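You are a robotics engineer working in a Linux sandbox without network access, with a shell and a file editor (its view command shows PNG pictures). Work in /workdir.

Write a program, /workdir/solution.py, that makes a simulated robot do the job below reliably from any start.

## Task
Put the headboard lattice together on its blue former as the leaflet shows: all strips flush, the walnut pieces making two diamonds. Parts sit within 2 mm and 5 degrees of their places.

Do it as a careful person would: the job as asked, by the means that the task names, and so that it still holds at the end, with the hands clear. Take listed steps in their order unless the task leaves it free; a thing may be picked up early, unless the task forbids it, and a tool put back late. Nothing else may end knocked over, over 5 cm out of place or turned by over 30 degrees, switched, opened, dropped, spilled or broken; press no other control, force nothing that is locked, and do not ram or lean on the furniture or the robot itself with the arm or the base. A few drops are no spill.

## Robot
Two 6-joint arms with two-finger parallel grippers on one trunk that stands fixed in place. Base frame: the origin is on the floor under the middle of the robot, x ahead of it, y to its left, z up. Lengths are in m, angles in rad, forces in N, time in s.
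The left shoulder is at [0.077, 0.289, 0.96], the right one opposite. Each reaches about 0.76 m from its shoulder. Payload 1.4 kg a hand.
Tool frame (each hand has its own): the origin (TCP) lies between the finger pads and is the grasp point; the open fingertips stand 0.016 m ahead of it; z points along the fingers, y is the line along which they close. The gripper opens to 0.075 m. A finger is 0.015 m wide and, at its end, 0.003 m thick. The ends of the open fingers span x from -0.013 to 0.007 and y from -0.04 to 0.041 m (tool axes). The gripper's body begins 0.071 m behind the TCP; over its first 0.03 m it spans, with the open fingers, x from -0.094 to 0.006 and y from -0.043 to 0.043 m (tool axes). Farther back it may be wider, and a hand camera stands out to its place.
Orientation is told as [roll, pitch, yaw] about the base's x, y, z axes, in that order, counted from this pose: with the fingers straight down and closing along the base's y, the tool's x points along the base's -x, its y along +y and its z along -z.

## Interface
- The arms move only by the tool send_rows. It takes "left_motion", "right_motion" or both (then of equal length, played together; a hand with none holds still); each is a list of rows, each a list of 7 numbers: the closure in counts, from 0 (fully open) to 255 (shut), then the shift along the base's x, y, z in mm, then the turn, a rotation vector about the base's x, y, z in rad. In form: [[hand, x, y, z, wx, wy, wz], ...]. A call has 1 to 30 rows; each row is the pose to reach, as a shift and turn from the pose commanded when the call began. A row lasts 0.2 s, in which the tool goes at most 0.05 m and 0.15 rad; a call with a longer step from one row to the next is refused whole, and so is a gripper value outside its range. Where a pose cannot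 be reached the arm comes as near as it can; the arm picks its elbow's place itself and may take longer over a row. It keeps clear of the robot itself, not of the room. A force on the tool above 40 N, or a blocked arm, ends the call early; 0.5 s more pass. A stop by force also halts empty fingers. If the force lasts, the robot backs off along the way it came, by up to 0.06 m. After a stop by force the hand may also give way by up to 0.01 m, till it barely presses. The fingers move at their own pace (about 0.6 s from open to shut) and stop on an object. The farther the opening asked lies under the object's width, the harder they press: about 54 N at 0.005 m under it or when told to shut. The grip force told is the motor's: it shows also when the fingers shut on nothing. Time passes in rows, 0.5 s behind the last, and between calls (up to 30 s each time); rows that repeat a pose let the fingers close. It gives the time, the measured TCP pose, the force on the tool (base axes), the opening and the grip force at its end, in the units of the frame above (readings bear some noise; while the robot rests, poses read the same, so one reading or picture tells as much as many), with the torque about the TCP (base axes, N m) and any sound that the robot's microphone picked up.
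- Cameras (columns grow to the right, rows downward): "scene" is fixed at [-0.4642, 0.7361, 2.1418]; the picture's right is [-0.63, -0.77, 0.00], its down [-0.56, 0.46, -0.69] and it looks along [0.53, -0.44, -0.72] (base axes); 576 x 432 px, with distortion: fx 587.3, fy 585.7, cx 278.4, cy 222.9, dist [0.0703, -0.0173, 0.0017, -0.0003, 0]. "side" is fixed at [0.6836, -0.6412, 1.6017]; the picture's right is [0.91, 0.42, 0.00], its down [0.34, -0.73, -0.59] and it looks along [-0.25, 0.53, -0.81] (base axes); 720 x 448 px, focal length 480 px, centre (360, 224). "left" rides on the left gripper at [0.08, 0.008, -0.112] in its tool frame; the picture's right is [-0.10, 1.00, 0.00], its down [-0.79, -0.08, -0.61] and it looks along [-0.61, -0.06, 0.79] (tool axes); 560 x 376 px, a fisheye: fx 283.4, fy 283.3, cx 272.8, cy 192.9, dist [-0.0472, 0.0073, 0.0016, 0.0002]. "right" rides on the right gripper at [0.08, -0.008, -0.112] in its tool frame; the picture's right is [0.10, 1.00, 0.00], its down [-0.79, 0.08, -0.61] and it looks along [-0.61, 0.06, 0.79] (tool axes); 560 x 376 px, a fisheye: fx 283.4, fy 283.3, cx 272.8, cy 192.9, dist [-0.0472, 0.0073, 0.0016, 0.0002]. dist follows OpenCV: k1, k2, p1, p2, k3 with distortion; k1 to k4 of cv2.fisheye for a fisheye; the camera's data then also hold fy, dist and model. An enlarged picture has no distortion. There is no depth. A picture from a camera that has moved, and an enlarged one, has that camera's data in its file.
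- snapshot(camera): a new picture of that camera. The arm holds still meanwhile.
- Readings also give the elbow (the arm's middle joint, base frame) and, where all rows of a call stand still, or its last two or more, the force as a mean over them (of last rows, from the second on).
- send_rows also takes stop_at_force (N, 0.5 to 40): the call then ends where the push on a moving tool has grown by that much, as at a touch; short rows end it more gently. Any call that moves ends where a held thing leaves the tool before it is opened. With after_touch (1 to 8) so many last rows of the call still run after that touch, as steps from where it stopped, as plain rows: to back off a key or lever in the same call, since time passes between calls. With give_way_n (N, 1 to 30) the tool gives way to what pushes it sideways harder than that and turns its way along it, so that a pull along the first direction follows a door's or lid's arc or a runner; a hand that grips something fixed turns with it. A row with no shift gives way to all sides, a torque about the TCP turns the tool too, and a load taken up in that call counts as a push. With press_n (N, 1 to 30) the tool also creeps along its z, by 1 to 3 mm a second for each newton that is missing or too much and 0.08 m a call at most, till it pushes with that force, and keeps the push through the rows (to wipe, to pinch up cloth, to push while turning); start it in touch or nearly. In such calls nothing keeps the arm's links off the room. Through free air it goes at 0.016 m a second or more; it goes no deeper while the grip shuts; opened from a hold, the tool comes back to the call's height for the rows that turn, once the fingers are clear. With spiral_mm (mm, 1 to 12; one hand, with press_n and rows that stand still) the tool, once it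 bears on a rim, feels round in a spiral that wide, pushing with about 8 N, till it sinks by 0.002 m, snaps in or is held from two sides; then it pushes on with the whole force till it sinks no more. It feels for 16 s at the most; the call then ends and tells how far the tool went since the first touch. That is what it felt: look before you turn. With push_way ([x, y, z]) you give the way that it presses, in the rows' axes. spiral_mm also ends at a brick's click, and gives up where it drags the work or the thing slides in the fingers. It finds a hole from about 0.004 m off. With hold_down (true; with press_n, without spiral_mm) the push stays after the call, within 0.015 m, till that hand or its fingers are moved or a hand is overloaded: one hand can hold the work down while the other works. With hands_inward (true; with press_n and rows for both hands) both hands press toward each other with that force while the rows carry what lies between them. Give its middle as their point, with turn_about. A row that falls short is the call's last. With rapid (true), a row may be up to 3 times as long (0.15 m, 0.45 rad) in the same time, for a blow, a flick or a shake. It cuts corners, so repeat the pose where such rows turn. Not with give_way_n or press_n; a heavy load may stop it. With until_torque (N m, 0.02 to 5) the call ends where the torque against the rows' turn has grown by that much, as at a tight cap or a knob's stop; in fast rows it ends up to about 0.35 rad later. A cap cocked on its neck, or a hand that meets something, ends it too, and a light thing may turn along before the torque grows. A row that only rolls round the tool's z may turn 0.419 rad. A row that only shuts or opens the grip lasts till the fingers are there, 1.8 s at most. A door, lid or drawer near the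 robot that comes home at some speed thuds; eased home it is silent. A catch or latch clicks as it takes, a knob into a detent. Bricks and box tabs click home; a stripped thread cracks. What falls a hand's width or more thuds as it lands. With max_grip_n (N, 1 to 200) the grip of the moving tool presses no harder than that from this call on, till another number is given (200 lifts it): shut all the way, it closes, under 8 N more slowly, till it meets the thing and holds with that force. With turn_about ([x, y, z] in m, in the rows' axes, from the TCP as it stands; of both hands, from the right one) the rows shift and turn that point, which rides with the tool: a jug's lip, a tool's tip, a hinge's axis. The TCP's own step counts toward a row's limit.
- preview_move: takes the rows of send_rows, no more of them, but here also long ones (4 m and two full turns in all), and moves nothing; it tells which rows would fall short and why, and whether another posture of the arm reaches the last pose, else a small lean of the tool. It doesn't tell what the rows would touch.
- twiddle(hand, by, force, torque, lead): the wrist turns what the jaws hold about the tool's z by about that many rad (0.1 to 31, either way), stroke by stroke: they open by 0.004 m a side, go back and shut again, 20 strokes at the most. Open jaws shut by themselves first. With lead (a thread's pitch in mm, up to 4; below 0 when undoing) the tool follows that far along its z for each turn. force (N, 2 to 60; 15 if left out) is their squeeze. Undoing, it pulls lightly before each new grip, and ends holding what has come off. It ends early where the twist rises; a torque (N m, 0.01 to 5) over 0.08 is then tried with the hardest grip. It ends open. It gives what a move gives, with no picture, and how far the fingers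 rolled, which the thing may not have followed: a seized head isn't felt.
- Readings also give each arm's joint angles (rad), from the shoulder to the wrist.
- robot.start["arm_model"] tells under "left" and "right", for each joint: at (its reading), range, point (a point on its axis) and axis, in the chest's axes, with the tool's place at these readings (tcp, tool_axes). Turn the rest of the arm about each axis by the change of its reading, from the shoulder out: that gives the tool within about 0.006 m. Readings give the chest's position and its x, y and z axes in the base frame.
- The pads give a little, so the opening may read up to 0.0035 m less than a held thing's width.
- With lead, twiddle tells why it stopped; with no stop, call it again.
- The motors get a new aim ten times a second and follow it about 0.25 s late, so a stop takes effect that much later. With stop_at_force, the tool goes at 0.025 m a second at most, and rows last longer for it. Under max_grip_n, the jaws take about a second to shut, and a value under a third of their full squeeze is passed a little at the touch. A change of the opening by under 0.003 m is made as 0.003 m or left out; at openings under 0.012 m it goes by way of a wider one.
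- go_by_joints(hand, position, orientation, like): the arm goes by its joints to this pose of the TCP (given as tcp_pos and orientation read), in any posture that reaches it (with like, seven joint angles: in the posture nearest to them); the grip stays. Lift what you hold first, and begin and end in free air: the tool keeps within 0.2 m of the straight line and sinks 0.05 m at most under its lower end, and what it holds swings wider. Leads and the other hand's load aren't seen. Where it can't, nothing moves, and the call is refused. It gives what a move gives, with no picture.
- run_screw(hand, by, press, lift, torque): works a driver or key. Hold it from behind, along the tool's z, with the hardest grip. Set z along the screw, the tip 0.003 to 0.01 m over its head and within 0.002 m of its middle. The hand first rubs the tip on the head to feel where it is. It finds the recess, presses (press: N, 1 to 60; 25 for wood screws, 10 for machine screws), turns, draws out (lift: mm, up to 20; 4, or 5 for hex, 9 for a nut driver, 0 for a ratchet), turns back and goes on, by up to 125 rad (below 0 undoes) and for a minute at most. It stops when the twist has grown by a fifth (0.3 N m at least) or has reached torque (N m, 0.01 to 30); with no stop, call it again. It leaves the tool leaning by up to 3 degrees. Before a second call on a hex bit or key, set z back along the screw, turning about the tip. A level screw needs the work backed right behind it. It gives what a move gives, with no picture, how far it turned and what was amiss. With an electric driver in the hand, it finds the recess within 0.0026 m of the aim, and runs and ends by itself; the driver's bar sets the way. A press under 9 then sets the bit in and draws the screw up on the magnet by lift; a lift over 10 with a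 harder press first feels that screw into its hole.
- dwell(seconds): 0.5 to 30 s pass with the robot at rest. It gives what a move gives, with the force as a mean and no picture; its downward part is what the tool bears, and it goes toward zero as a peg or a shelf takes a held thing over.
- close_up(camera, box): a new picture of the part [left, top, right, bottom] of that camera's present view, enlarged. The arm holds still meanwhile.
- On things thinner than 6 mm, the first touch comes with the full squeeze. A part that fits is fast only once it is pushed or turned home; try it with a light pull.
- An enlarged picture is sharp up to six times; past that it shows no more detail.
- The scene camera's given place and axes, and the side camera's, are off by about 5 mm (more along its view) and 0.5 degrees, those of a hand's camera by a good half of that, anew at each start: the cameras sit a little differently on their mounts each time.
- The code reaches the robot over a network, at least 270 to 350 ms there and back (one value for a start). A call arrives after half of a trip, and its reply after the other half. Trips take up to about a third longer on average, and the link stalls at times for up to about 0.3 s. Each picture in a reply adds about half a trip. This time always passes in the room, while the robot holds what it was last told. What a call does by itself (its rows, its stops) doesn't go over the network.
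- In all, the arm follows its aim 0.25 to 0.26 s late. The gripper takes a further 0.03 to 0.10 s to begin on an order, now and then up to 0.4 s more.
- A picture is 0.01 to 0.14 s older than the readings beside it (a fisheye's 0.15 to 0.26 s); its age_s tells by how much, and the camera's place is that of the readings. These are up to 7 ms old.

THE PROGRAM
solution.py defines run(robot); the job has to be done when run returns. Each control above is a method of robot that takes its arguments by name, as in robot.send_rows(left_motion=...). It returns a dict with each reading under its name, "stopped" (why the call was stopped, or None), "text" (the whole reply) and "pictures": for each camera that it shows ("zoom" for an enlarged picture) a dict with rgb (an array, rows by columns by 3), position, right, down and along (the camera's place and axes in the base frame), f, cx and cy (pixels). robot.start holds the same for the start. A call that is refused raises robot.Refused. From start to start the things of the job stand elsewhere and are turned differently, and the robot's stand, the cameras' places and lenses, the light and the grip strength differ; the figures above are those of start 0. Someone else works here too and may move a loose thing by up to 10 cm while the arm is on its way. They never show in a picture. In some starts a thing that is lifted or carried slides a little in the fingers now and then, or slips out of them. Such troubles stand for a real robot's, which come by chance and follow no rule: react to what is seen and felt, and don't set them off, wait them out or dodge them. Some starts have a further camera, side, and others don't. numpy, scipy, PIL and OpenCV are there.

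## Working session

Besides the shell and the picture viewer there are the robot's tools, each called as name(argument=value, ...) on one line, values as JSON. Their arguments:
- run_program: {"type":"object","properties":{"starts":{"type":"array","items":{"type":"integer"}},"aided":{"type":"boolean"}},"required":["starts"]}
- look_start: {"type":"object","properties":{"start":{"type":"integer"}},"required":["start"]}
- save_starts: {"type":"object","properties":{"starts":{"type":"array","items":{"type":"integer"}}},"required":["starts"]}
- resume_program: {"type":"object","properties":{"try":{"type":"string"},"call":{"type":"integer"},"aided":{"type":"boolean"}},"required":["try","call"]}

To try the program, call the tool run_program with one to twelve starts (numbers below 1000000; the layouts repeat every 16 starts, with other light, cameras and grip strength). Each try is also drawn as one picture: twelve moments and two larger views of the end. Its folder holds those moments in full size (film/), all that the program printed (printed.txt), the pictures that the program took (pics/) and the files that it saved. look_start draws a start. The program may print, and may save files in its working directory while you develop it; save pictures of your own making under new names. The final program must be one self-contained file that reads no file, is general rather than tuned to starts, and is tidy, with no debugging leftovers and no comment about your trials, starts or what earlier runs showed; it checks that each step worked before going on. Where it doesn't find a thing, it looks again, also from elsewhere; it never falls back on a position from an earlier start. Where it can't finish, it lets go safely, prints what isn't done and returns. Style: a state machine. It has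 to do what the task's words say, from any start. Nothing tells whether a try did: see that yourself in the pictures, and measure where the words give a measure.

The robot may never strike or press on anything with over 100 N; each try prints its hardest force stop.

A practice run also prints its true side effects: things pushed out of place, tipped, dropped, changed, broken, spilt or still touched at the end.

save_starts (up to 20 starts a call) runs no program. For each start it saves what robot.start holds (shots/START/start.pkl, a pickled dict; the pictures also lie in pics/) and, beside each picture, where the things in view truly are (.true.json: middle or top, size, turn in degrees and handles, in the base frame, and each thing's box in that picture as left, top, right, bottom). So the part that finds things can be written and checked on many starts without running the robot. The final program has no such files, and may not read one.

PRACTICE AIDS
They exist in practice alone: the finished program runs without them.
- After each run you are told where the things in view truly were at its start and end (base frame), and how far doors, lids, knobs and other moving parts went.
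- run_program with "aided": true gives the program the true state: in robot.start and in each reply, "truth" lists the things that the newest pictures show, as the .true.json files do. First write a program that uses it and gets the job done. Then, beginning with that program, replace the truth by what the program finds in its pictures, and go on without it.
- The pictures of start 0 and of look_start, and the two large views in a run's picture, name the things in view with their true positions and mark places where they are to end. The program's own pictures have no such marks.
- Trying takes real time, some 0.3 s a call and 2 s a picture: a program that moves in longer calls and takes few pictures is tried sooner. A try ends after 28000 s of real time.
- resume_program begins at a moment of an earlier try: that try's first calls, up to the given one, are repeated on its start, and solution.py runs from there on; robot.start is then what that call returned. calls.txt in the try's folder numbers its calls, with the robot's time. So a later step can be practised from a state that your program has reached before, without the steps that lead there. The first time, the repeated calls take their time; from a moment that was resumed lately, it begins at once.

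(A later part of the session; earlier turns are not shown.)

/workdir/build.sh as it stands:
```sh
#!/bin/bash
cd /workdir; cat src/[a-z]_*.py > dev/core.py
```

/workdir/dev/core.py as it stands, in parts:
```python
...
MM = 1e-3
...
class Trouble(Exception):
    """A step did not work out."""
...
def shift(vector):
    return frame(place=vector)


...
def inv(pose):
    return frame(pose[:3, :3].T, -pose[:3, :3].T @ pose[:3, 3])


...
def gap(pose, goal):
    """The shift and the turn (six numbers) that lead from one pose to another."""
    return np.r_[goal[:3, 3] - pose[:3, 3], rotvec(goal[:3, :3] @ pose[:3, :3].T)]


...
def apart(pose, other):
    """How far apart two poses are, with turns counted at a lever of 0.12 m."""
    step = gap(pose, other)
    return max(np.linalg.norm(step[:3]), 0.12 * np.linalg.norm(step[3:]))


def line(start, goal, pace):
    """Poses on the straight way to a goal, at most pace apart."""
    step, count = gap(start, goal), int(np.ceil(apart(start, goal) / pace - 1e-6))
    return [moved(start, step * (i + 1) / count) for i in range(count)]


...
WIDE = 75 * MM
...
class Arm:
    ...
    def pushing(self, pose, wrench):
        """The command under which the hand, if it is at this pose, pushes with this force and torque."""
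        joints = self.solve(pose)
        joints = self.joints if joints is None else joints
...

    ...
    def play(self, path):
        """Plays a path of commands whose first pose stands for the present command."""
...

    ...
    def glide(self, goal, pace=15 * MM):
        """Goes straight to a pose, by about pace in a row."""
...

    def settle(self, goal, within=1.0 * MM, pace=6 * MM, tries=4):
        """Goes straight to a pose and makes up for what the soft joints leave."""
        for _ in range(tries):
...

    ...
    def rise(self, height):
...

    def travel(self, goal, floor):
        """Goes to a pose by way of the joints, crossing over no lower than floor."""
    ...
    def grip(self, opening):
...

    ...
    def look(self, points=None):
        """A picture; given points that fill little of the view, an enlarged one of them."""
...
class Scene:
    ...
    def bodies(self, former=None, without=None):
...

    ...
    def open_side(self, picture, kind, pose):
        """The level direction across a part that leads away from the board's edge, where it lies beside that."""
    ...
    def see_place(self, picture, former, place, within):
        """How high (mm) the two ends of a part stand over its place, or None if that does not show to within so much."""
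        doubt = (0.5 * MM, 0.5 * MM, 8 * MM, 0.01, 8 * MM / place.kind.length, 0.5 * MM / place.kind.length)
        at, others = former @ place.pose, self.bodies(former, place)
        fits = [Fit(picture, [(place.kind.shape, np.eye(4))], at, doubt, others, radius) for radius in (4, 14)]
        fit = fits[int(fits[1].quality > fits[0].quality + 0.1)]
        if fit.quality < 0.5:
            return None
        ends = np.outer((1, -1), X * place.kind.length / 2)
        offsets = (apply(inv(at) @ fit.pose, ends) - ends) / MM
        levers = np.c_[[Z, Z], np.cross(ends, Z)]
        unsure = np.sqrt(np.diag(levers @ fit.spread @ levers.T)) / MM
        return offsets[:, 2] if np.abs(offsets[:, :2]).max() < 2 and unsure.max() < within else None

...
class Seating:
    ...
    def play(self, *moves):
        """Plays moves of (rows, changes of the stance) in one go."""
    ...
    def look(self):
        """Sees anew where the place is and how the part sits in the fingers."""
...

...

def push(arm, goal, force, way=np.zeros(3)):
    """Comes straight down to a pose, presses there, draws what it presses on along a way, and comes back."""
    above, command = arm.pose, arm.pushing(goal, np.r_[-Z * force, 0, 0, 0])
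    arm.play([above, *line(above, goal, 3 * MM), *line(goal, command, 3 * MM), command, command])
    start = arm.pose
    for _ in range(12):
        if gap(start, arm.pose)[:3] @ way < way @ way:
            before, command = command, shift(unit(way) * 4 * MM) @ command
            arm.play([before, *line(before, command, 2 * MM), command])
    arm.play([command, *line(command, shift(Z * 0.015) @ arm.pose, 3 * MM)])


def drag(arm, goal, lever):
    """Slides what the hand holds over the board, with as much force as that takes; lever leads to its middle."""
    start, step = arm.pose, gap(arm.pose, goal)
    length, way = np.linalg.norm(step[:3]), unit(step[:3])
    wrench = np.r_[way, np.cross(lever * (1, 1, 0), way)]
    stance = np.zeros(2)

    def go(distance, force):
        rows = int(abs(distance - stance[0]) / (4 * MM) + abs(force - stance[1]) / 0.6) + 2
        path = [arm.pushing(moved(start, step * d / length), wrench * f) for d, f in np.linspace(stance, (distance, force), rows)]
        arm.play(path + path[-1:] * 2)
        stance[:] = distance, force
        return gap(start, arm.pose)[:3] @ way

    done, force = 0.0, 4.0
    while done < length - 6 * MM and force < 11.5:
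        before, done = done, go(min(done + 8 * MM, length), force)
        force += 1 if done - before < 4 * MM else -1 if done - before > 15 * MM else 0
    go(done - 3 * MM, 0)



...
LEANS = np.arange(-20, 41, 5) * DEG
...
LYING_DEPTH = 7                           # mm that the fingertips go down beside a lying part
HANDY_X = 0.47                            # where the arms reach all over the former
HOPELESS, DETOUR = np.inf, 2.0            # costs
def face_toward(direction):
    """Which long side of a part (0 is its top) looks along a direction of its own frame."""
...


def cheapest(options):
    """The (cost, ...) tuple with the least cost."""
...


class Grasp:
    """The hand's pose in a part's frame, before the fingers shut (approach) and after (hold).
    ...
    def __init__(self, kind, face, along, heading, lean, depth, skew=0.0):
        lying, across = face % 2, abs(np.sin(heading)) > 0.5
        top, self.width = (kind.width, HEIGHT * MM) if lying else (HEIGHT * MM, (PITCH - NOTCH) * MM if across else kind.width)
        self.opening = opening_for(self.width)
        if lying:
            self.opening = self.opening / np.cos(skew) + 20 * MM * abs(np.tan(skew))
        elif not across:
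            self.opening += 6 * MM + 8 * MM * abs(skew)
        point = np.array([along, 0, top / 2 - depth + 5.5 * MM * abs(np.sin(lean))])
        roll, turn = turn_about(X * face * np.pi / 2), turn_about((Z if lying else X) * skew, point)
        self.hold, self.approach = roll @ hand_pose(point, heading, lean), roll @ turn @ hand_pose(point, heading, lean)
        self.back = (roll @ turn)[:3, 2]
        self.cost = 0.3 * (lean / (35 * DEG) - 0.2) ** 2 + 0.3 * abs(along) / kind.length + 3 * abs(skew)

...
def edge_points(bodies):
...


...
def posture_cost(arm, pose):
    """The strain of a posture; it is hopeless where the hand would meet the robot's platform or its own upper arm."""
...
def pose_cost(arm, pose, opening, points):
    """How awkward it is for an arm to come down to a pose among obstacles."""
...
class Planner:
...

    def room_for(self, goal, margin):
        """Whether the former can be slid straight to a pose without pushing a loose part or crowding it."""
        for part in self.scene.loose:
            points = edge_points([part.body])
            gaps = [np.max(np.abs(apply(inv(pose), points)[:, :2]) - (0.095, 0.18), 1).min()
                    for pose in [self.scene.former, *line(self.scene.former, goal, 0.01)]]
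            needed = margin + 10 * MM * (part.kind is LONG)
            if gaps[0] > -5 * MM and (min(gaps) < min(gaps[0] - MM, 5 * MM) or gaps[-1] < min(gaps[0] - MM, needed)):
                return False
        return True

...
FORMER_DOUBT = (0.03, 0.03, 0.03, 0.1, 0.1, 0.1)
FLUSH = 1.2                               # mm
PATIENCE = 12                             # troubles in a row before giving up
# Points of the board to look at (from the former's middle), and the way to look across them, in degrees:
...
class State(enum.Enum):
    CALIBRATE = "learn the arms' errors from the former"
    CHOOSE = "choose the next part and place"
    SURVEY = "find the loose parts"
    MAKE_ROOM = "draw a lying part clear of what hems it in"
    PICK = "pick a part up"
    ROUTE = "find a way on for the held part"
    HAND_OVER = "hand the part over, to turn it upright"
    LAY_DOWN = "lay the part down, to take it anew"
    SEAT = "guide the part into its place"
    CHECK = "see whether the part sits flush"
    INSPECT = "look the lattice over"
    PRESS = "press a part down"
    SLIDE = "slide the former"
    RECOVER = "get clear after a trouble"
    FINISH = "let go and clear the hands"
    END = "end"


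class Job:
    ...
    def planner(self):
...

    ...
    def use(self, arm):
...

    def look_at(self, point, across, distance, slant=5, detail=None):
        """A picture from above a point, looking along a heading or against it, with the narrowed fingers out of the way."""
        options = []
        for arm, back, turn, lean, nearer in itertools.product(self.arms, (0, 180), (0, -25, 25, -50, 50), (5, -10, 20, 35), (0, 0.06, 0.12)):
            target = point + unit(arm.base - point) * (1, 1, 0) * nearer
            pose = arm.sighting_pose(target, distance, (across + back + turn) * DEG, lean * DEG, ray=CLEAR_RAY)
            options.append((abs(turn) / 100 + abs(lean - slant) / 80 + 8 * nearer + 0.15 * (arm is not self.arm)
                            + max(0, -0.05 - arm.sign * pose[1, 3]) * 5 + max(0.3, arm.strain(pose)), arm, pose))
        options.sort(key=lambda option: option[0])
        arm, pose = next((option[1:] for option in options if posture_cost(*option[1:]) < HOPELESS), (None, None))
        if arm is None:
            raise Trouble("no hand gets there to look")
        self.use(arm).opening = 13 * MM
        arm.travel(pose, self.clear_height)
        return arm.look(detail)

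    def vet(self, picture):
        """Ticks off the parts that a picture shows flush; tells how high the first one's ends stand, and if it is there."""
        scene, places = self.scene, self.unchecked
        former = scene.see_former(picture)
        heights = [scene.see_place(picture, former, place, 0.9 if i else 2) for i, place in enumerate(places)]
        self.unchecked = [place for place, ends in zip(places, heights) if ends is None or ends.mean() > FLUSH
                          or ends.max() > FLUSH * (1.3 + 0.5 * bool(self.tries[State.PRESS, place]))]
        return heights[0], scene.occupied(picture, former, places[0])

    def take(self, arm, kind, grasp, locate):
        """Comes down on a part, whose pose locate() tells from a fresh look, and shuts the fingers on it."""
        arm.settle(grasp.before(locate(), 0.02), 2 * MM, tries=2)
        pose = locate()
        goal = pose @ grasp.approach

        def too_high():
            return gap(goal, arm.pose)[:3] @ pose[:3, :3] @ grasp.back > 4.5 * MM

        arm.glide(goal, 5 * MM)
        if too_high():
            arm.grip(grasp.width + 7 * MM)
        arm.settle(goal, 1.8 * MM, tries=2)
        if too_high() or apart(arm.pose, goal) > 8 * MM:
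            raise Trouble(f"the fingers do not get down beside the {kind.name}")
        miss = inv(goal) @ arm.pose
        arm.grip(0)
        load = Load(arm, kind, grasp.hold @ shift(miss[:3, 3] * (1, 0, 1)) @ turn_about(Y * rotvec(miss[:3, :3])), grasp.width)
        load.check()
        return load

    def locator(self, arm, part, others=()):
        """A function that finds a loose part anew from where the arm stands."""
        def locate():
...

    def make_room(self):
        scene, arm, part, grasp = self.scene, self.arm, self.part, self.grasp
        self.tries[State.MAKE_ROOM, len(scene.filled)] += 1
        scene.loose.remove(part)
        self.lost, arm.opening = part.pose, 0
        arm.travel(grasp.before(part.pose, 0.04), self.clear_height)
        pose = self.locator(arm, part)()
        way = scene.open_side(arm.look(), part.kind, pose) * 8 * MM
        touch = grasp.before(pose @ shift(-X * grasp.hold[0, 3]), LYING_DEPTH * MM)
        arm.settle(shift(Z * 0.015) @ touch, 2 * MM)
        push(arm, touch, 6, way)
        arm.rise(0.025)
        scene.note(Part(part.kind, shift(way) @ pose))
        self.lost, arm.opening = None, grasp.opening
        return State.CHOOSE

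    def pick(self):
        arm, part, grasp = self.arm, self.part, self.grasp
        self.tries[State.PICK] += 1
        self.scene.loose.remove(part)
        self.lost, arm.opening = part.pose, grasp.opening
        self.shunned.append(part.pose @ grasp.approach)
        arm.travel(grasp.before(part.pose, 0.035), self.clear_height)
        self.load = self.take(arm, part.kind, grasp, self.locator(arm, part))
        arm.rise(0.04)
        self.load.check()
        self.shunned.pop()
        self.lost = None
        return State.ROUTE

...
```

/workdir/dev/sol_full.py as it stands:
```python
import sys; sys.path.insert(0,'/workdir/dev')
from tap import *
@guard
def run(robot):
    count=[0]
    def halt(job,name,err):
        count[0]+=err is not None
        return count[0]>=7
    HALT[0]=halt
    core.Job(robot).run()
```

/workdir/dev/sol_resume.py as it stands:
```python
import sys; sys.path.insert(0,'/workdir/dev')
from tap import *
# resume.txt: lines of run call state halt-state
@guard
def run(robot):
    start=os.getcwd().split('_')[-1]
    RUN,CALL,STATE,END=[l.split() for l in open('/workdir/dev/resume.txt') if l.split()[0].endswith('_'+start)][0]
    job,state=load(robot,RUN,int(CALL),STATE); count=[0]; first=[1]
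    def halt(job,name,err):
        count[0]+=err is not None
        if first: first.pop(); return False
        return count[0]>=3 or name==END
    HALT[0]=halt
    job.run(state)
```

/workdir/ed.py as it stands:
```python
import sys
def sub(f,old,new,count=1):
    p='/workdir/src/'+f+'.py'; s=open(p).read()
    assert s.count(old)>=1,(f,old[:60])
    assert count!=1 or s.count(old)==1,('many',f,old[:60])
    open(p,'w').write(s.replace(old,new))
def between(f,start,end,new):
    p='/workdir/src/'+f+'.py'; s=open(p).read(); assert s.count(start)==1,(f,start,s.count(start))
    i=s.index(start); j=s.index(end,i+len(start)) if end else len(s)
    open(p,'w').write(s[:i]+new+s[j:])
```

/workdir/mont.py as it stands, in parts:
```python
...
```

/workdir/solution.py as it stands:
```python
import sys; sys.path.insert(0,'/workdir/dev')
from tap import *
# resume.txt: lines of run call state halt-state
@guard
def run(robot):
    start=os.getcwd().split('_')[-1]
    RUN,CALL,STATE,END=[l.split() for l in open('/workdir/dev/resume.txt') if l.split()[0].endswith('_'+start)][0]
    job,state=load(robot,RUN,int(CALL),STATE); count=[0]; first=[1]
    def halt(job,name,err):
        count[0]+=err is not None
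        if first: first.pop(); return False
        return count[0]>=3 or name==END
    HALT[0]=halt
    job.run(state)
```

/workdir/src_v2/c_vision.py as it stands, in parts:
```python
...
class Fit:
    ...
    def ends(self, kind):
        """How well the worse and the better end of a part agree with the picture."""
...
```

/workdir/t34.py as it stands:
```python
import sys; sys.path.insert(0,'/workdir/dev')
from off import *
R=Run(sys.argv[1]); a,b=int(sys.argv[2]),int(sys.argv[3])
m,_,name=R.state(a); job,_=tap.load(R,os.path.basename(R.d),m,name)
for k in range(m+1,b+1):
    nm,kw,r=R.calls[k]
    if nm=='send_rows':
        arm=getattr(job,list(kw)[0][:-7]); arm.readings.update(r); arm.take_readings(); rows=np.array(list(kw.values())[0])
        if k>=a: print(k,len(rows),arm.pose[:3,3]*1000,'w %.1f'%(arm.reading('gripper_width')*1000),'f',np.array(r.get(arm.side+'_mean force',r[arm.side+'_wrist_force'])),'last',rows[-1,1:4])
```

View /workdir/v/a.png

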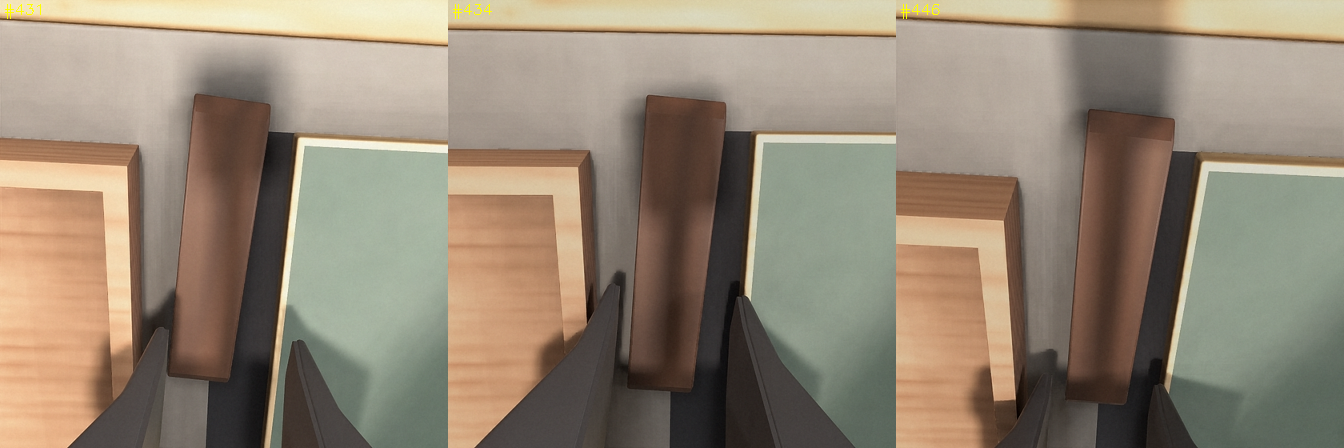

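```bash
cd /workdir && python - <<'E'
from ed import *
between('i_job','''        arm.settle(grasp.before(locate(), 0.02), 2 * MM, tries=2)''','''        miss = inv(goal) @ arm.pose''','''        pose = locate()
        for opening in (grasp.opening, (grasp.opening + grasp.width) / 2 + MM):
            arm.settle(grasp.before(pose, 0.02), 2 * MM, tries=2)
            if opening < arm.opening:
                arm.grip(opening)
            pose = locate()
            goal = pose @ grasp.approach
            arm.glide(goal, 5 * MM)
            arm.settle(goal, 1.8 * MM, tries=1)
            if gap(goal, arm.pose)[:3] @ pose[:3, :3] @ grasp.back < 4.5 * MM and apart(arm.pose, goal) < 8 * MM:
                break
        else:
            raise Trouble(f"the fingers do not get down beside the {kind.name}")
        arm.settle(goal, 1.8 * MM, tries=1)
''')
between('i_job','''    def make_room(self):''','''    def pick(self):''','''    def make_room(self):
        scene, part = self.scene, self.part
        self.tries[State.MAKE_ROOM, len(scene.filled)] += 1
        cost, arm, grasp = self.planner().shoving(part)
        if cost == HOPELESS:
            return State.PICK
        scene.loose.remove(part)
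        self.lost, self.use(arm).opening = part.pose, 0
        arm.travel(grasp.before(part.pose, 0.04), self.clear_height)
        pose = self.locator(arm, part)()
        aside, along = -scene.open_side(arm.look(), part.kind, pose), -np.sign(grasp.hold[0, 3]) * pose[:3, 0]
        start = shift(aside * 4 * MM) @ pose @ grasp.hold
        arm.settle(shift(Z * 0.02) @ start, 2 * MM)
        push(arm, start, 1.5, along * SHOVE + aside * 6 * MM)
        arm.rise(0.035)
        self.lost = shift(along * SHOVE) @ pose
        return State.CHOOSE

''')
sub('i_job','''"draw a lying part clear of what hems it in"''','''"shove a lying part's end, so that it swings clear of the edge beside it"''')
sub('i_job','''        self.use(arm)
        failures =''','''        self.use(arm)
        failures =''')
sub('h_plan','''    def room_for(self, goal, margin):''','''    def shoving(self, part):
        """The best (cost, arm, grasp) for setting the shut fingers down behind a lying part's end."""
        points, options = edge_points(self.scene.bodies() + [other.body for other in self.scene.loose]), []
        for arm, end, heading, lean in itertools.product(self.arms, (1, -1), (0, np.pi), LEANS):
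            grasp = Grasp(part.kind, face_toward(part.pose[2]), end * (part.kind.length / 2 + 18 * MM), heading, lean, LYING_DEPTH * MM)
            cost = pose_cost(arm, part.pose @ grasp.hold, 0, points) + posture_cost(arm, part.pose @ shift(-X * end * SHOVE) @ grasp.hold)
            options.append((cost + grasp.cost, arm, grasp))
        return cheapest(options)

    def room_for(self, goal, margin):''')
sub('h_plan','''HANDY_X = 0.47 ''','''SHOVE = 45 * MM
HANDY_X = 0.47 ''')
sub('h_plan','''            self.opening = self.opening / np.cos(skew) + 20 * MM * abs(np.tan(skew))''','''            self.opening = (self.opening - 2 * MM) / np.cos(skew) + 20 * MM * abs(np.tan(skew))''')
between('g_seat','def push(arm, goal, force, way=np.zeros(3)):','def drag(','''def push(arm, goal, force, way=np.zeros(3)):
    """Comes straight down to a pose, presses there, goes along a way, and rises."""
    above, command = arm.pose, arm.pushing(goal, np.r_[-Z * force, 0, 0, 0])
    arm.play([above, *line(above, goal, 3 * MM), *line(goal, command, 3 * MM), command, command])
    start = arm.pose
    for _ in range(10):
        if gap(start, arm.pose)[:3] @ way < 0.9 * way @ way:
            before, command = command, shift(way / 7) @ command
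            arm.play([before, *line(before, command, 2 * MM), command])
    arm.play([command, *line(command, shift(Z * 0.015) @ arm.pose, 3 * MM)])


''')
E
./build.sh; cp dev/sol_resume.py solution.py; cat > dev/resume.txt <<'E'
033_start17 470 choose hand_over
E
```

```text
(no output)
```

resume_program(try="033_start17", call=470)

```text
start 17: the program ran to its end; ended at 1215 s after 28 calls; force stops 0; side effects: la brace4 is still touched; picture: runs/037_start17/film.png
truly, at the start (base frame, m): long lattice strip middle [0.4, 0.0, 0.749], turned -90.0 degrees; long lattice strip middle [0.441, 0.0, 0.749], turned -90.0 degrees; long lattice strip middle [0.482, 0.0, 0.749], turned -90.0 degrees; short lattice strip middle [0.55, 0.216, 0.749], turned -90.0 degrees; short lattice strip middle [0.55, 0.256, 0.749], turned -90.0 degrees; short lattice strip middle [0.55, 0.296, 0.749], turned -90.0 degrees; short lattice strip middle [0.55, 0.336, 0.749], turned -90.0 degrees; short lattice strip middle [0.55, 0.376, 0.749], turned -90.0 degrees; walnut diagonal middle [0.427, -0.294, 0.749], turned -89.0 degrees; walnut diagonal middle [0.616, -0.344, 0.749], turned 9.0 degrees; walnut diagonal middle [0.49, -0.296, 0.749], turned 0.0 degrees; walnut diagonal middle [0.384, -0.258, 0.749], turned -83.0 degrees; walnut diagonal middle [0.497, -0.373, 0.734], turned -4.0 degrees; walnut diagonal middle [0.448, -0.199, 0.749], turned -9.0 degrees; walnut diagonal middle [0.689, -0.225, 0.749], turned 171.0 degrees; walnut diagonal middle [0.695, -0.296, 0.749], turned 6.0 degrees
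truly, at the end (base frame, m): long lattice strip middle [0.556, 0.014, 0.774], turned -89.0 degrees; long lattice strip middle [0.416, 0.011, 0.774], turned -89.0 degrees; long lattice strip middle [0.486, 0.013, 0.774], turned -89.0 degrees; short lattice strip middle [0.489, -0.128, 0.774], turned -89.0 degrees; short lattice strip middle [0.486, 0.013, 0.774], turned -89.0 degrees; short lattice strip middle [0.485, 0.082, 0.774], turned -89.0 degrees; short lattice strip middle [0.488, -0.058, 0.774], turned -89.0 degrees; short lattice strip middle [0.483, 0.152, 0.774], turned -89.0 degrees; walnut diagonal middle [0.523, -0.092, 0.774], turned 46.0 degrees; walnut diagonal middle [0.448, 0.117, 0.774], turned 46.0 degrees; walnut diagonal middle [0.453, -0.093, 0.774], turned -44.0 degrees; walnut diagonal middle [0.451, -0.024, 0.774], turned 46.0 degrees; walnut diagonal middle [0.513, -0.376, 0.761], turned -7.0 degrees; walnut diagonal middle [0.45, 0.047, 0.774], turned -44.0 degrees; walnut diagonal middle [0.522, -0.021, 0.774], turned 136.0 degrees; walnut diagonal middle [0.52, 0.048, 0.774], turned 46.0 degrees
```

```bash
cd /workdir && grep -v found runs/037_start17/out.txt | cut -c1-140 | sed -n 1,30p; python t34.py 037:17 474 498;  python dev/show.py 037:17 3 0.8 0 - 472 490 493
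```

```text
#470 MAKE_ROOM right t0
#472  part  q 0.60 -3.3 1.4 0.2 | 0.4 -1.2 -0.6 
#485 SURVEY right t1186
#487 CHOOSE 2.6s walnut piece [527 -365 738 y-6 up0.0] along 26 dir [ 0.3  1.  -0. ]
#487 PICK right t1191
#489  part  q 0.79 -1.2 3.7 -4.1 | -0.6 0.3 2.0 
#492  part  q 0.80 -0.0 0.1 -0.2 | -0.3 -0.0 0.5 
#496  took  w 18.8 -1.9 0.0 0.1 | 0.0 -0.3 0.0
474 6 [ 437.3 -358.4  754.9] w 0.0 f [ 0.9 -0.4  0.9] last [ -2.6   4.7 -25.5]
475 11 [ 433.9 -357.6  732.5] w 0.0 f [ 0.4 -0.1  0.5] last [ -2.5  -0.1 -22.2]
476 5 [ 441.2 -357.3  731.7] w 0.0 f [-1.3  0.4  0.5] last [ 6.4  1.  -0.1]
477 5 [ 447.  -357.2  731. ] w 0.0 f [-1.1  0.9 -0.2] last [ 6.4  1.  -0.1]
478 5 [ 452.3 -355.2  731.6] w 0.0 f [-1.7  0.   0. ] last [ 6.4  1.  -0.1]
479 5 [ 457.3 -355.3  731.2] w 0.0 f [-1.3  0.2  0.5] last [ 6.4  1.  -0.1]
480 5 [ 462.4 -355.1  731.6] w 0.0 f [-2.5 -0.8  1.3] last [ 6.4  1.  -0.1]
481 5 [ 465.4 -354.9  731.2] w 0.0 f [-2.7 -0.8  0.6] last [ 6.4  1.  -0.1]
482 5 [ 471.3 -354.6  732. ] w 0.0 f [-1.8 -1.9  1. ] last [ 6.4  1.  -0.1]
483 5 [ 476.8 -354.6  731.2] w 0.0 f [-1.6 -1.4  0.8] last [ 6.4  1.  -0.1]
484 6 [ 474.5 -353.7  739.5] w 0.0 f [ 4.6 -0.1 -1.8] last [-9.1 -1.6 12.9]
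485 6 [ 473.6 -351.9  771.5] w 0.0 f [ 0.8 -1.6 -0.9] last [-0.2  0.  35.2]
486 21 [ 504.  -276.4  934.3] w 13.0 f [ 2.  -0.6  0.2] last [ 23.1  79.  159.7]
488 21 [ 551.8 -369.1  778.3] w 28.0 f [ 2.1  0.3 -0.7] last [  50.   -98.3 -163.1]
490 6 [ 552.  -370.5  749.9] w 28.0 f [-1.5  0.5 -0.6] last [  0.7  -3.4 -26.4]
491 2 [ 552.6 -371.8  751. ] w 28.0 f [-2.   0.9  0.6] last [ 0.1 -1.6  1.3]
493 6 [ 552.8 -372.2  735.8] w 27.9 f [-1.4  0.7  1.1] last [ -0.8  -0.2 -19.9]
494 2 [ 553.2 -371.5  731. ] w 27.9 f [-1.5  1.6  0.9] last [-1.3  0.2 -5. ]
495 2 [ 553.4 -371.4  731. ] w 27.9 f [1.3 0.  2.8] last [-1.8 -0.5 -0.2]
496 2 [ 553.3 -372.9  730.9] w 18.8 f [ 1.3 -0.3  3. ] last [0. 0. 0.]
497 6 [ 545.6 -372.3  757.7] w 18.8 f [-1.  -0.8 -1.1] last [-0.3  0.1 40.2]
```

View /workdir/v/a.png

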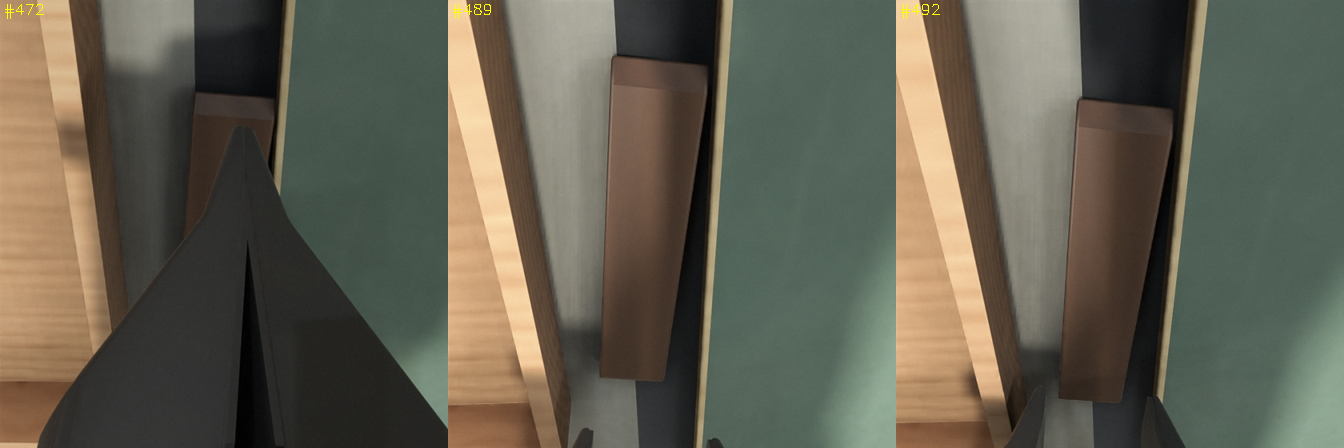

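```bash
cd /workdir && python - <<'E'
from ed import *
sub('i_job','''        self.lost, self.use(arm).opening = part.pose, 0
''','''        self.lost, self.use(arm).opening = part.pose, WIDE
''')
sub('i_job','''        arm.settle(shift(Z * 0.02) @ start, 2 * MM)
''','''        arm.grip(0)
        arm.settle(shift(Z * 0.02) @ start, 2 * MM)
''')
sub('h_plan','SHOVE = 45 * MM\n','SHOVE = 50 * MM                           # how far a hemmed-in part is shoved\n')
E
./build.sh; grep -v -E "found" runs/033_start19/out.txt | awk -F'[# ]' '$2>=268 && $2<=322' | cut -c1-130
```

```text
#269  place walnut piece at x -35, y -105 [1.9 1.8] q 0.75 0.78
#271  place walnut piece at x -35, y -105 [1.5 2.6] q 0.67 0.65
#271 PRESS right t694
#277 CHECK right t713
#279  place walnut piece at x -35, y -105 [2.4 2.7] q 0.85 0.83
#279 INSPECT right t714
#281  place walnut piece at x -35, y -105 [1.2 1.7] q 0.93 0.92
#283  place walnut piece at x -35, y -105 [1.9 1.4] q 0.73 0.74
#285  place walnut piece at x -35, y -105 [1.5 2.6] q 0.63 0.62
#285 PRESS right t728
#291 CHECK right t747
#293  place walnut piece at x -35, y -105 [2.2 2.8] q 0.82 0.78
#293 INSPECT right t748
#295  place walnut piece at x -35, y -105 [1.2 1.6] q 0.95 0.95
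#297  place walnut piece at x -35, y -105 [1.9 1.4] q 0.78 0.79
#299  place walnut piece at x -35, y -105 [1.7 2.4] q 0.65 0.64
#299 TROUBLE in inspect : the walnut piece at x -35, y -105 mm of the former is not in its place
#299 RECOVER right t762
#299 CHOOSE 0.2s walnut piece [474 -146 773 y-44 up1.0] along 0 dir [ 0.2  0.  -1. ]
#299 PICK right t762
#302  part  q 0.62 1.3 -0.4 -0.8 | -0.0 0.7 -0.8 
#305  part  q 0.85 1.7 -0.3 -3.4 | 0.3 3.2 0.0 
#308  took  w 7.2 0.1 0.0 0.1 | 0.0 0.3 0.0
#310 SEAT right t782 walnut piece at x -35, y -105
#312  look  x -6.8 A  2.2  46.6 B  0.8  52.0 r  1.0  q 0.83 0.82 dF [ 0.8 -2.3  0.3] dH -0.2 -0.1 0.6 | 0.1 -0.0 0.1
#316  play  x -0.2 A -0.8   0.1 B -0.8   1.1 r -0.7  f -0.7  1.8  0.6
#317  play  x -0.8 A -0.3  -0.5 B -0.4  -0.6 r -0.5  f -0.6  0.8  2.6
#320 CHECK right t811
#322  place walnut piece at x -35, y -105 [-1.  1.] q 0.71 0.70
#322 INSPECT right t812
```

```bash
cd /workdir && grep -v -E "found" runs/033_start19/out.txt | awk -F'[# ]' '($2>=248 && $2<=268) || ($2>=322 && $2<=332)' | cut -c1-130; python dev/show.py 033:19 3 0.9 0 - 265 281 285 322 324 326
```

```text
#249  part  q 0.66 2.1 -0.5 -1.8 | 0.1 -0.9 -0.8 
#251  took  w 7.0 0.1 0.0 -1.3 | 0.0 0.1 0.0
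#253 SEAT right t644 walnut piece at x -35, y -105
#255  look  x-12.0 A -3.3  47.2 B -5.1  53.5 r -0.1  q 0.84 0.76 dF [-0.9  0.1  0.8] dH 0.0 0.0 0.1 | -0.1 -0.0 -0.1
#259  play  x -1.1 A -0.7   3.4 B  0.2   5.2 r -0.3  f  0.1  1.2  0.5
#260  play  x -2.3 A -0.6  -2.8 B  0.4  -1.8 r -0.1  f  0.1  0.4  1.4
#263 CHECK right t677
#265  place walnut piece at x -35, y -105 [1.  1.4] q 0.74 0.71
#265 INSPECT right t678
#267  place walnut piece at x -35, y -105 [1.2 1.6] q 0.93 0.92
#322  place walnut piece at x -35, y -105 [-1.  1.] q 0.71 0.70
#322 INSPECT right t812
#324  place long strip at x 70, y 0 [-0.2  0.1] q 0.84 0.84
#324 INSPECT right t817
#326  place long strip at x 0, y 0 [-0.4 -0. ] q 0.96 0.96
#326 INSPECT right t821
#328  place long strip at x -70, y 0 [-0.1  0. ] q 0.97 0.97
#328 INSPECT right t825
#330  place short strip at x 0, y 0 [0.1 0.2] q 0.96 0.96
#330 INSPECT right t831
#332  place short strip at x 0, y 70 [0. 0.] q 0.92 0.93
#332 INSPECT right t835
```

View /workdir/v/a.png

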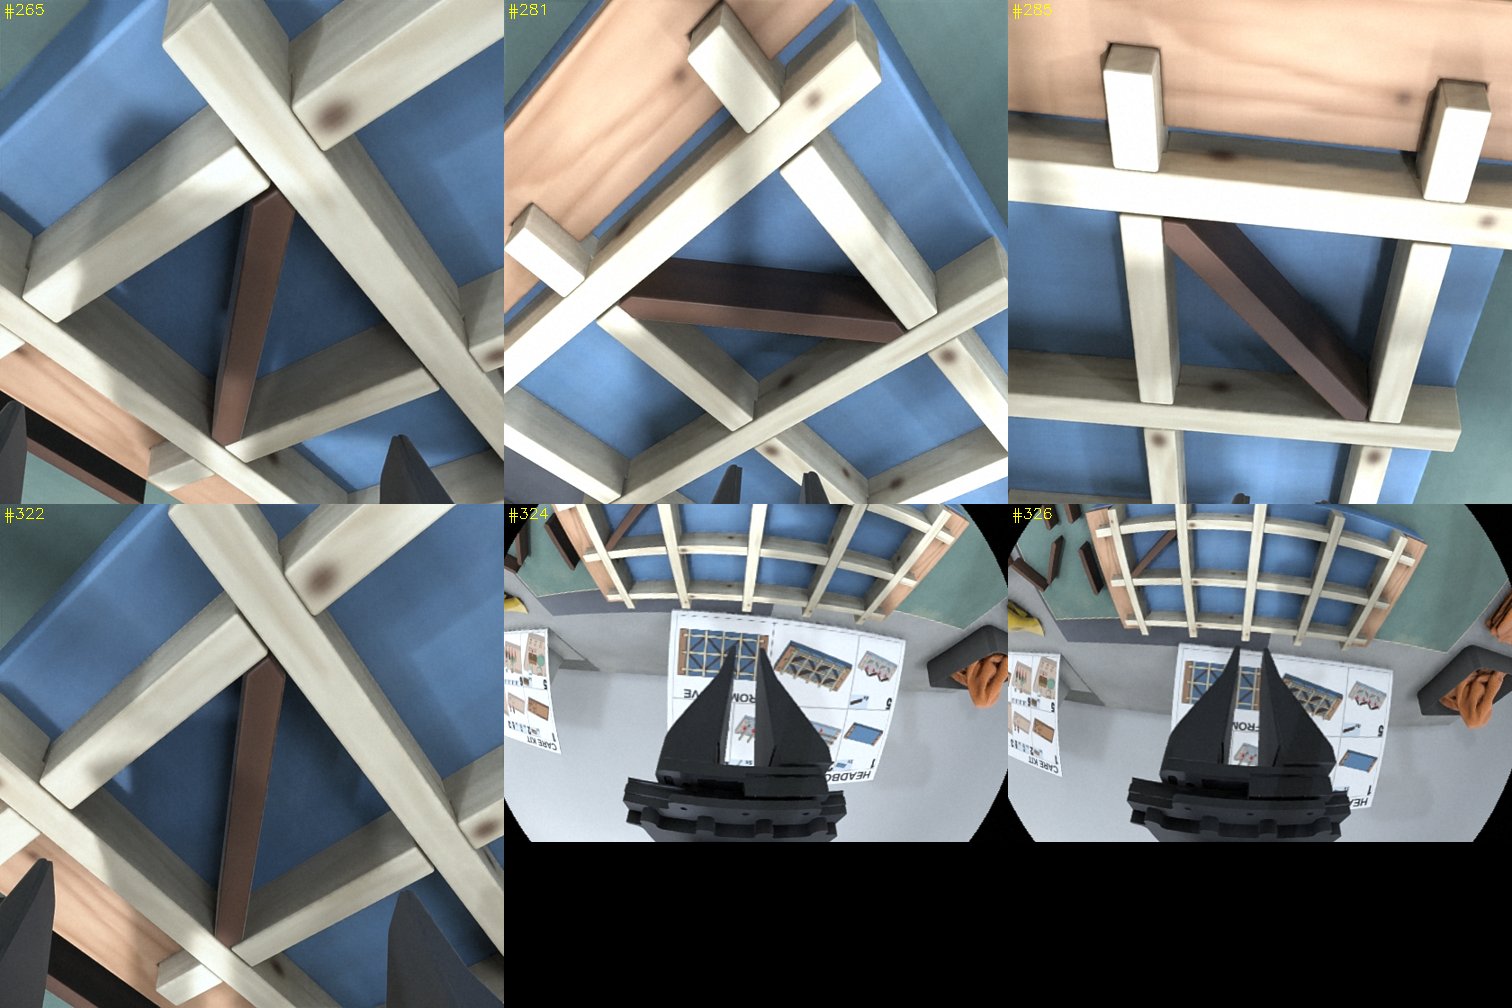

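```bash
cd /workdir && printf 'def run(robot):\n    robot.dwell(seconds=0.5)\n' > solution.py; python t34.py 033:19 272 277
```

```text
272 18 [ 454.  -123.1  825.7] w 0.0 f [-0.8 -0.2  0. ] last [-22.1  40.7 -35.9]
274 5 [ 452.3 -125.1  806.3] w 0.0 f [-0.1 -1.2  0.7] last [ -1.2  -1.  -19.9]
275 30 [ 453.  -126.5  787.7] w 0.0 f [0.8 1.  0.2] last [  0.4  -0.  -17. ]
276 6 [ 451.7 -125.5  798.1] w 0.0 f [-0.9  0.1 -1.3] last [-0.4  0.  17. ]
277 5 [ 451.4 -125.8  822.3] w 0.0 f [0.6 0.  0.1] last [ 0.  -0.  25.1]
```

resume_program(try="033_start19", call=295)

```text
start 19: the program ran to its end; ended at 754 s after 1 calls; force stops 0; side effects: none; picture: runs/038_start19/film.png
truly, at the start (base frame, m): long lattice strip middle [0.3, -0.05, 0.749], turned -90.0 degrees; long lattice strip middle [0.341, -0.05, 0.749], turned -90.0 degrees; long lattice strip middle [0.382, -0.05, 0.749], turned -90.0 degrees; short lattice strip middle [0.365, 0.172, 0.749], turned -96.0 degrees; short lattice strip middle [0.45, 0.206, 0.749], turned -90.0 degrees; short lattice strip middle [0.45, 0.246, 0.749], turned -90.0 degrees; short lattice strip middle [0.493, 0.28, 0.749], turned 86.0 degrees; short lattice strip middle [0.45, 0.326, 0.749], turned -90.0 degrees; walnut diagonal middle [0.39, -0.266, 0.749], turned 0.0 degrees; walnut diagonal middle [0.39, -0.306, 0.749], turned 0.0 degrees; walnut diagonal middle [0.485, -0.329, 0.749], turned 145.0 degrees; walnut diagonal middle [0.362, -0.399, 0.749], turned 65.0 degrees; walnut diagonal middle [0.51, -0.266, 0.749], turned 0.0 degrees; walnut diagonal middle [0.607, -0.313, 0.749], turned 22.0 degrees; walnut diagonal middle [0.499, -0.398, 0.749], turned -143.0 degrees; walnut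 diagonal middle [0.279, -0.375, 0.749], turned 16.0 degrees
truly, at the end (base frame, m): long lattice strip middle [0.441, -0.051, 0.774], turned -90.0 degrees; long lattice strip middle [0.511, -0.051, 0.774], turned -90.0 degrees; long lattice strip middle [0.581, -0.051, 0.774], turned -90.0 degrees; short lattice strip middle [0.511, -0.12, 0.774], turned -90.0 degrees; short lattice strip middle [0.511, -0.05, 0.774], turned -90.0 degrees; short lattice strip middle [0.511, 0.09, 0.774], turned -90.0 degrees; short lattice strip middle [0.511, -0.191, 0.774], turned 90.0 degrees; short lattice strip middle [0.511, 0.02, 0.774], turned -90.0 degrees; walnut diagonal middle [0.39, -0.266, 0.749], turned 0.0 degrees; walnut diagonal middle [0.39, -0.306, 0.749], turned 0.0 degrees; walnut diagonal middle [0.485, -0.329, 0.749], turned 145.0 degrees; walnut diagonal middle [0.362, -0.399, 0.749], turned 65.0 degrees; walnut diagonal middle [0.51, -0.266, 0.749], turned 0.0 degrees; walnut diagonal middle [0.476, -0.155, 0.774], turned -45.0 degrees; walnut diagonal middle [0.499, -0.398, 0.749], turned -143.0 degrees; walnut diagonal middle [0.276, -0.375, 0.748], turned 17.0 degrees
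```

```bash
cd /workdir && python - <<'E'
from ed import *
sub('i_job','''        self.unchecked = [place for place, ends in zip(places, heights) if ends is None or ends.mean() > FLUSH
                          or ends.max() > FLUSH * (1.3 + 0.5 * bool(self.tries[State.PRESS, place]))]
''','''        self.unchecked = [place for place, ends in zip(places, heights) if ends is None or
                          max(ends.mean(), 0.77 * ends.max()) > (PRESSED_FLUSH if self.tries[State.PRESS, place] else FLUSH)]
''')
sub('i_job','''FLUSH = 1.2                               # mm
''','''FLUSH, PRESSED_FLUSH = 1.2, 1.8           # mm that a part may seem to stand proud, before and after pressing it
''')
sub('f_scene','''        doubt = (0.5 * MM, 0.5 * MM, 8 * MM, 0.01, 8 * MM / place.kind.length, 0.5 * MM / place.kind.length)''',
'''        doubt = (0.5 * MM, 0.5 * MM, 8 * MM, 0.02, 8 * MM / place.kind.length, 0.5 * MM / place.kind.length)''')
E
./build.sh; cp dev/sol_full.py solution.py; cp -r src src_v5; cat dev/sumr.py
```

```text
import sys,glob,re
for d in sorted(glob.glob('/workdir/runs/'+sys.argv[1]+'_*'),key=lambda d:int(d.split('start')[-1])):
    T=open(d+'/out.txt').read(); st=int(d.split('start')[-1])
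    c=lambda s:len(re.findall(r'^#\d+ '+s,T,re.M))
    t=re.findall(r' t(\d+)',T)
    print('%d(L%d)'%(st,st%16),'FIN' if c('FINISH') else 'HALT','t'+t[-1],'TB' if 'Traceback' in T else '',*['%s%d'%(k[:4].lower(),c(k)) for k in('SEAT','SURVEY','HAND_OVER','LAY_DOWN','INSPECT','PRESS','SLIDE','STOP') if c(k)],repr(open(d+'/printed.txt').read().count('Not done')))
    for m in re.findall(r'^(#\d+) TROUBLE in (.*)',T,re.M): print('     ',m[0],m[1][:80])
```

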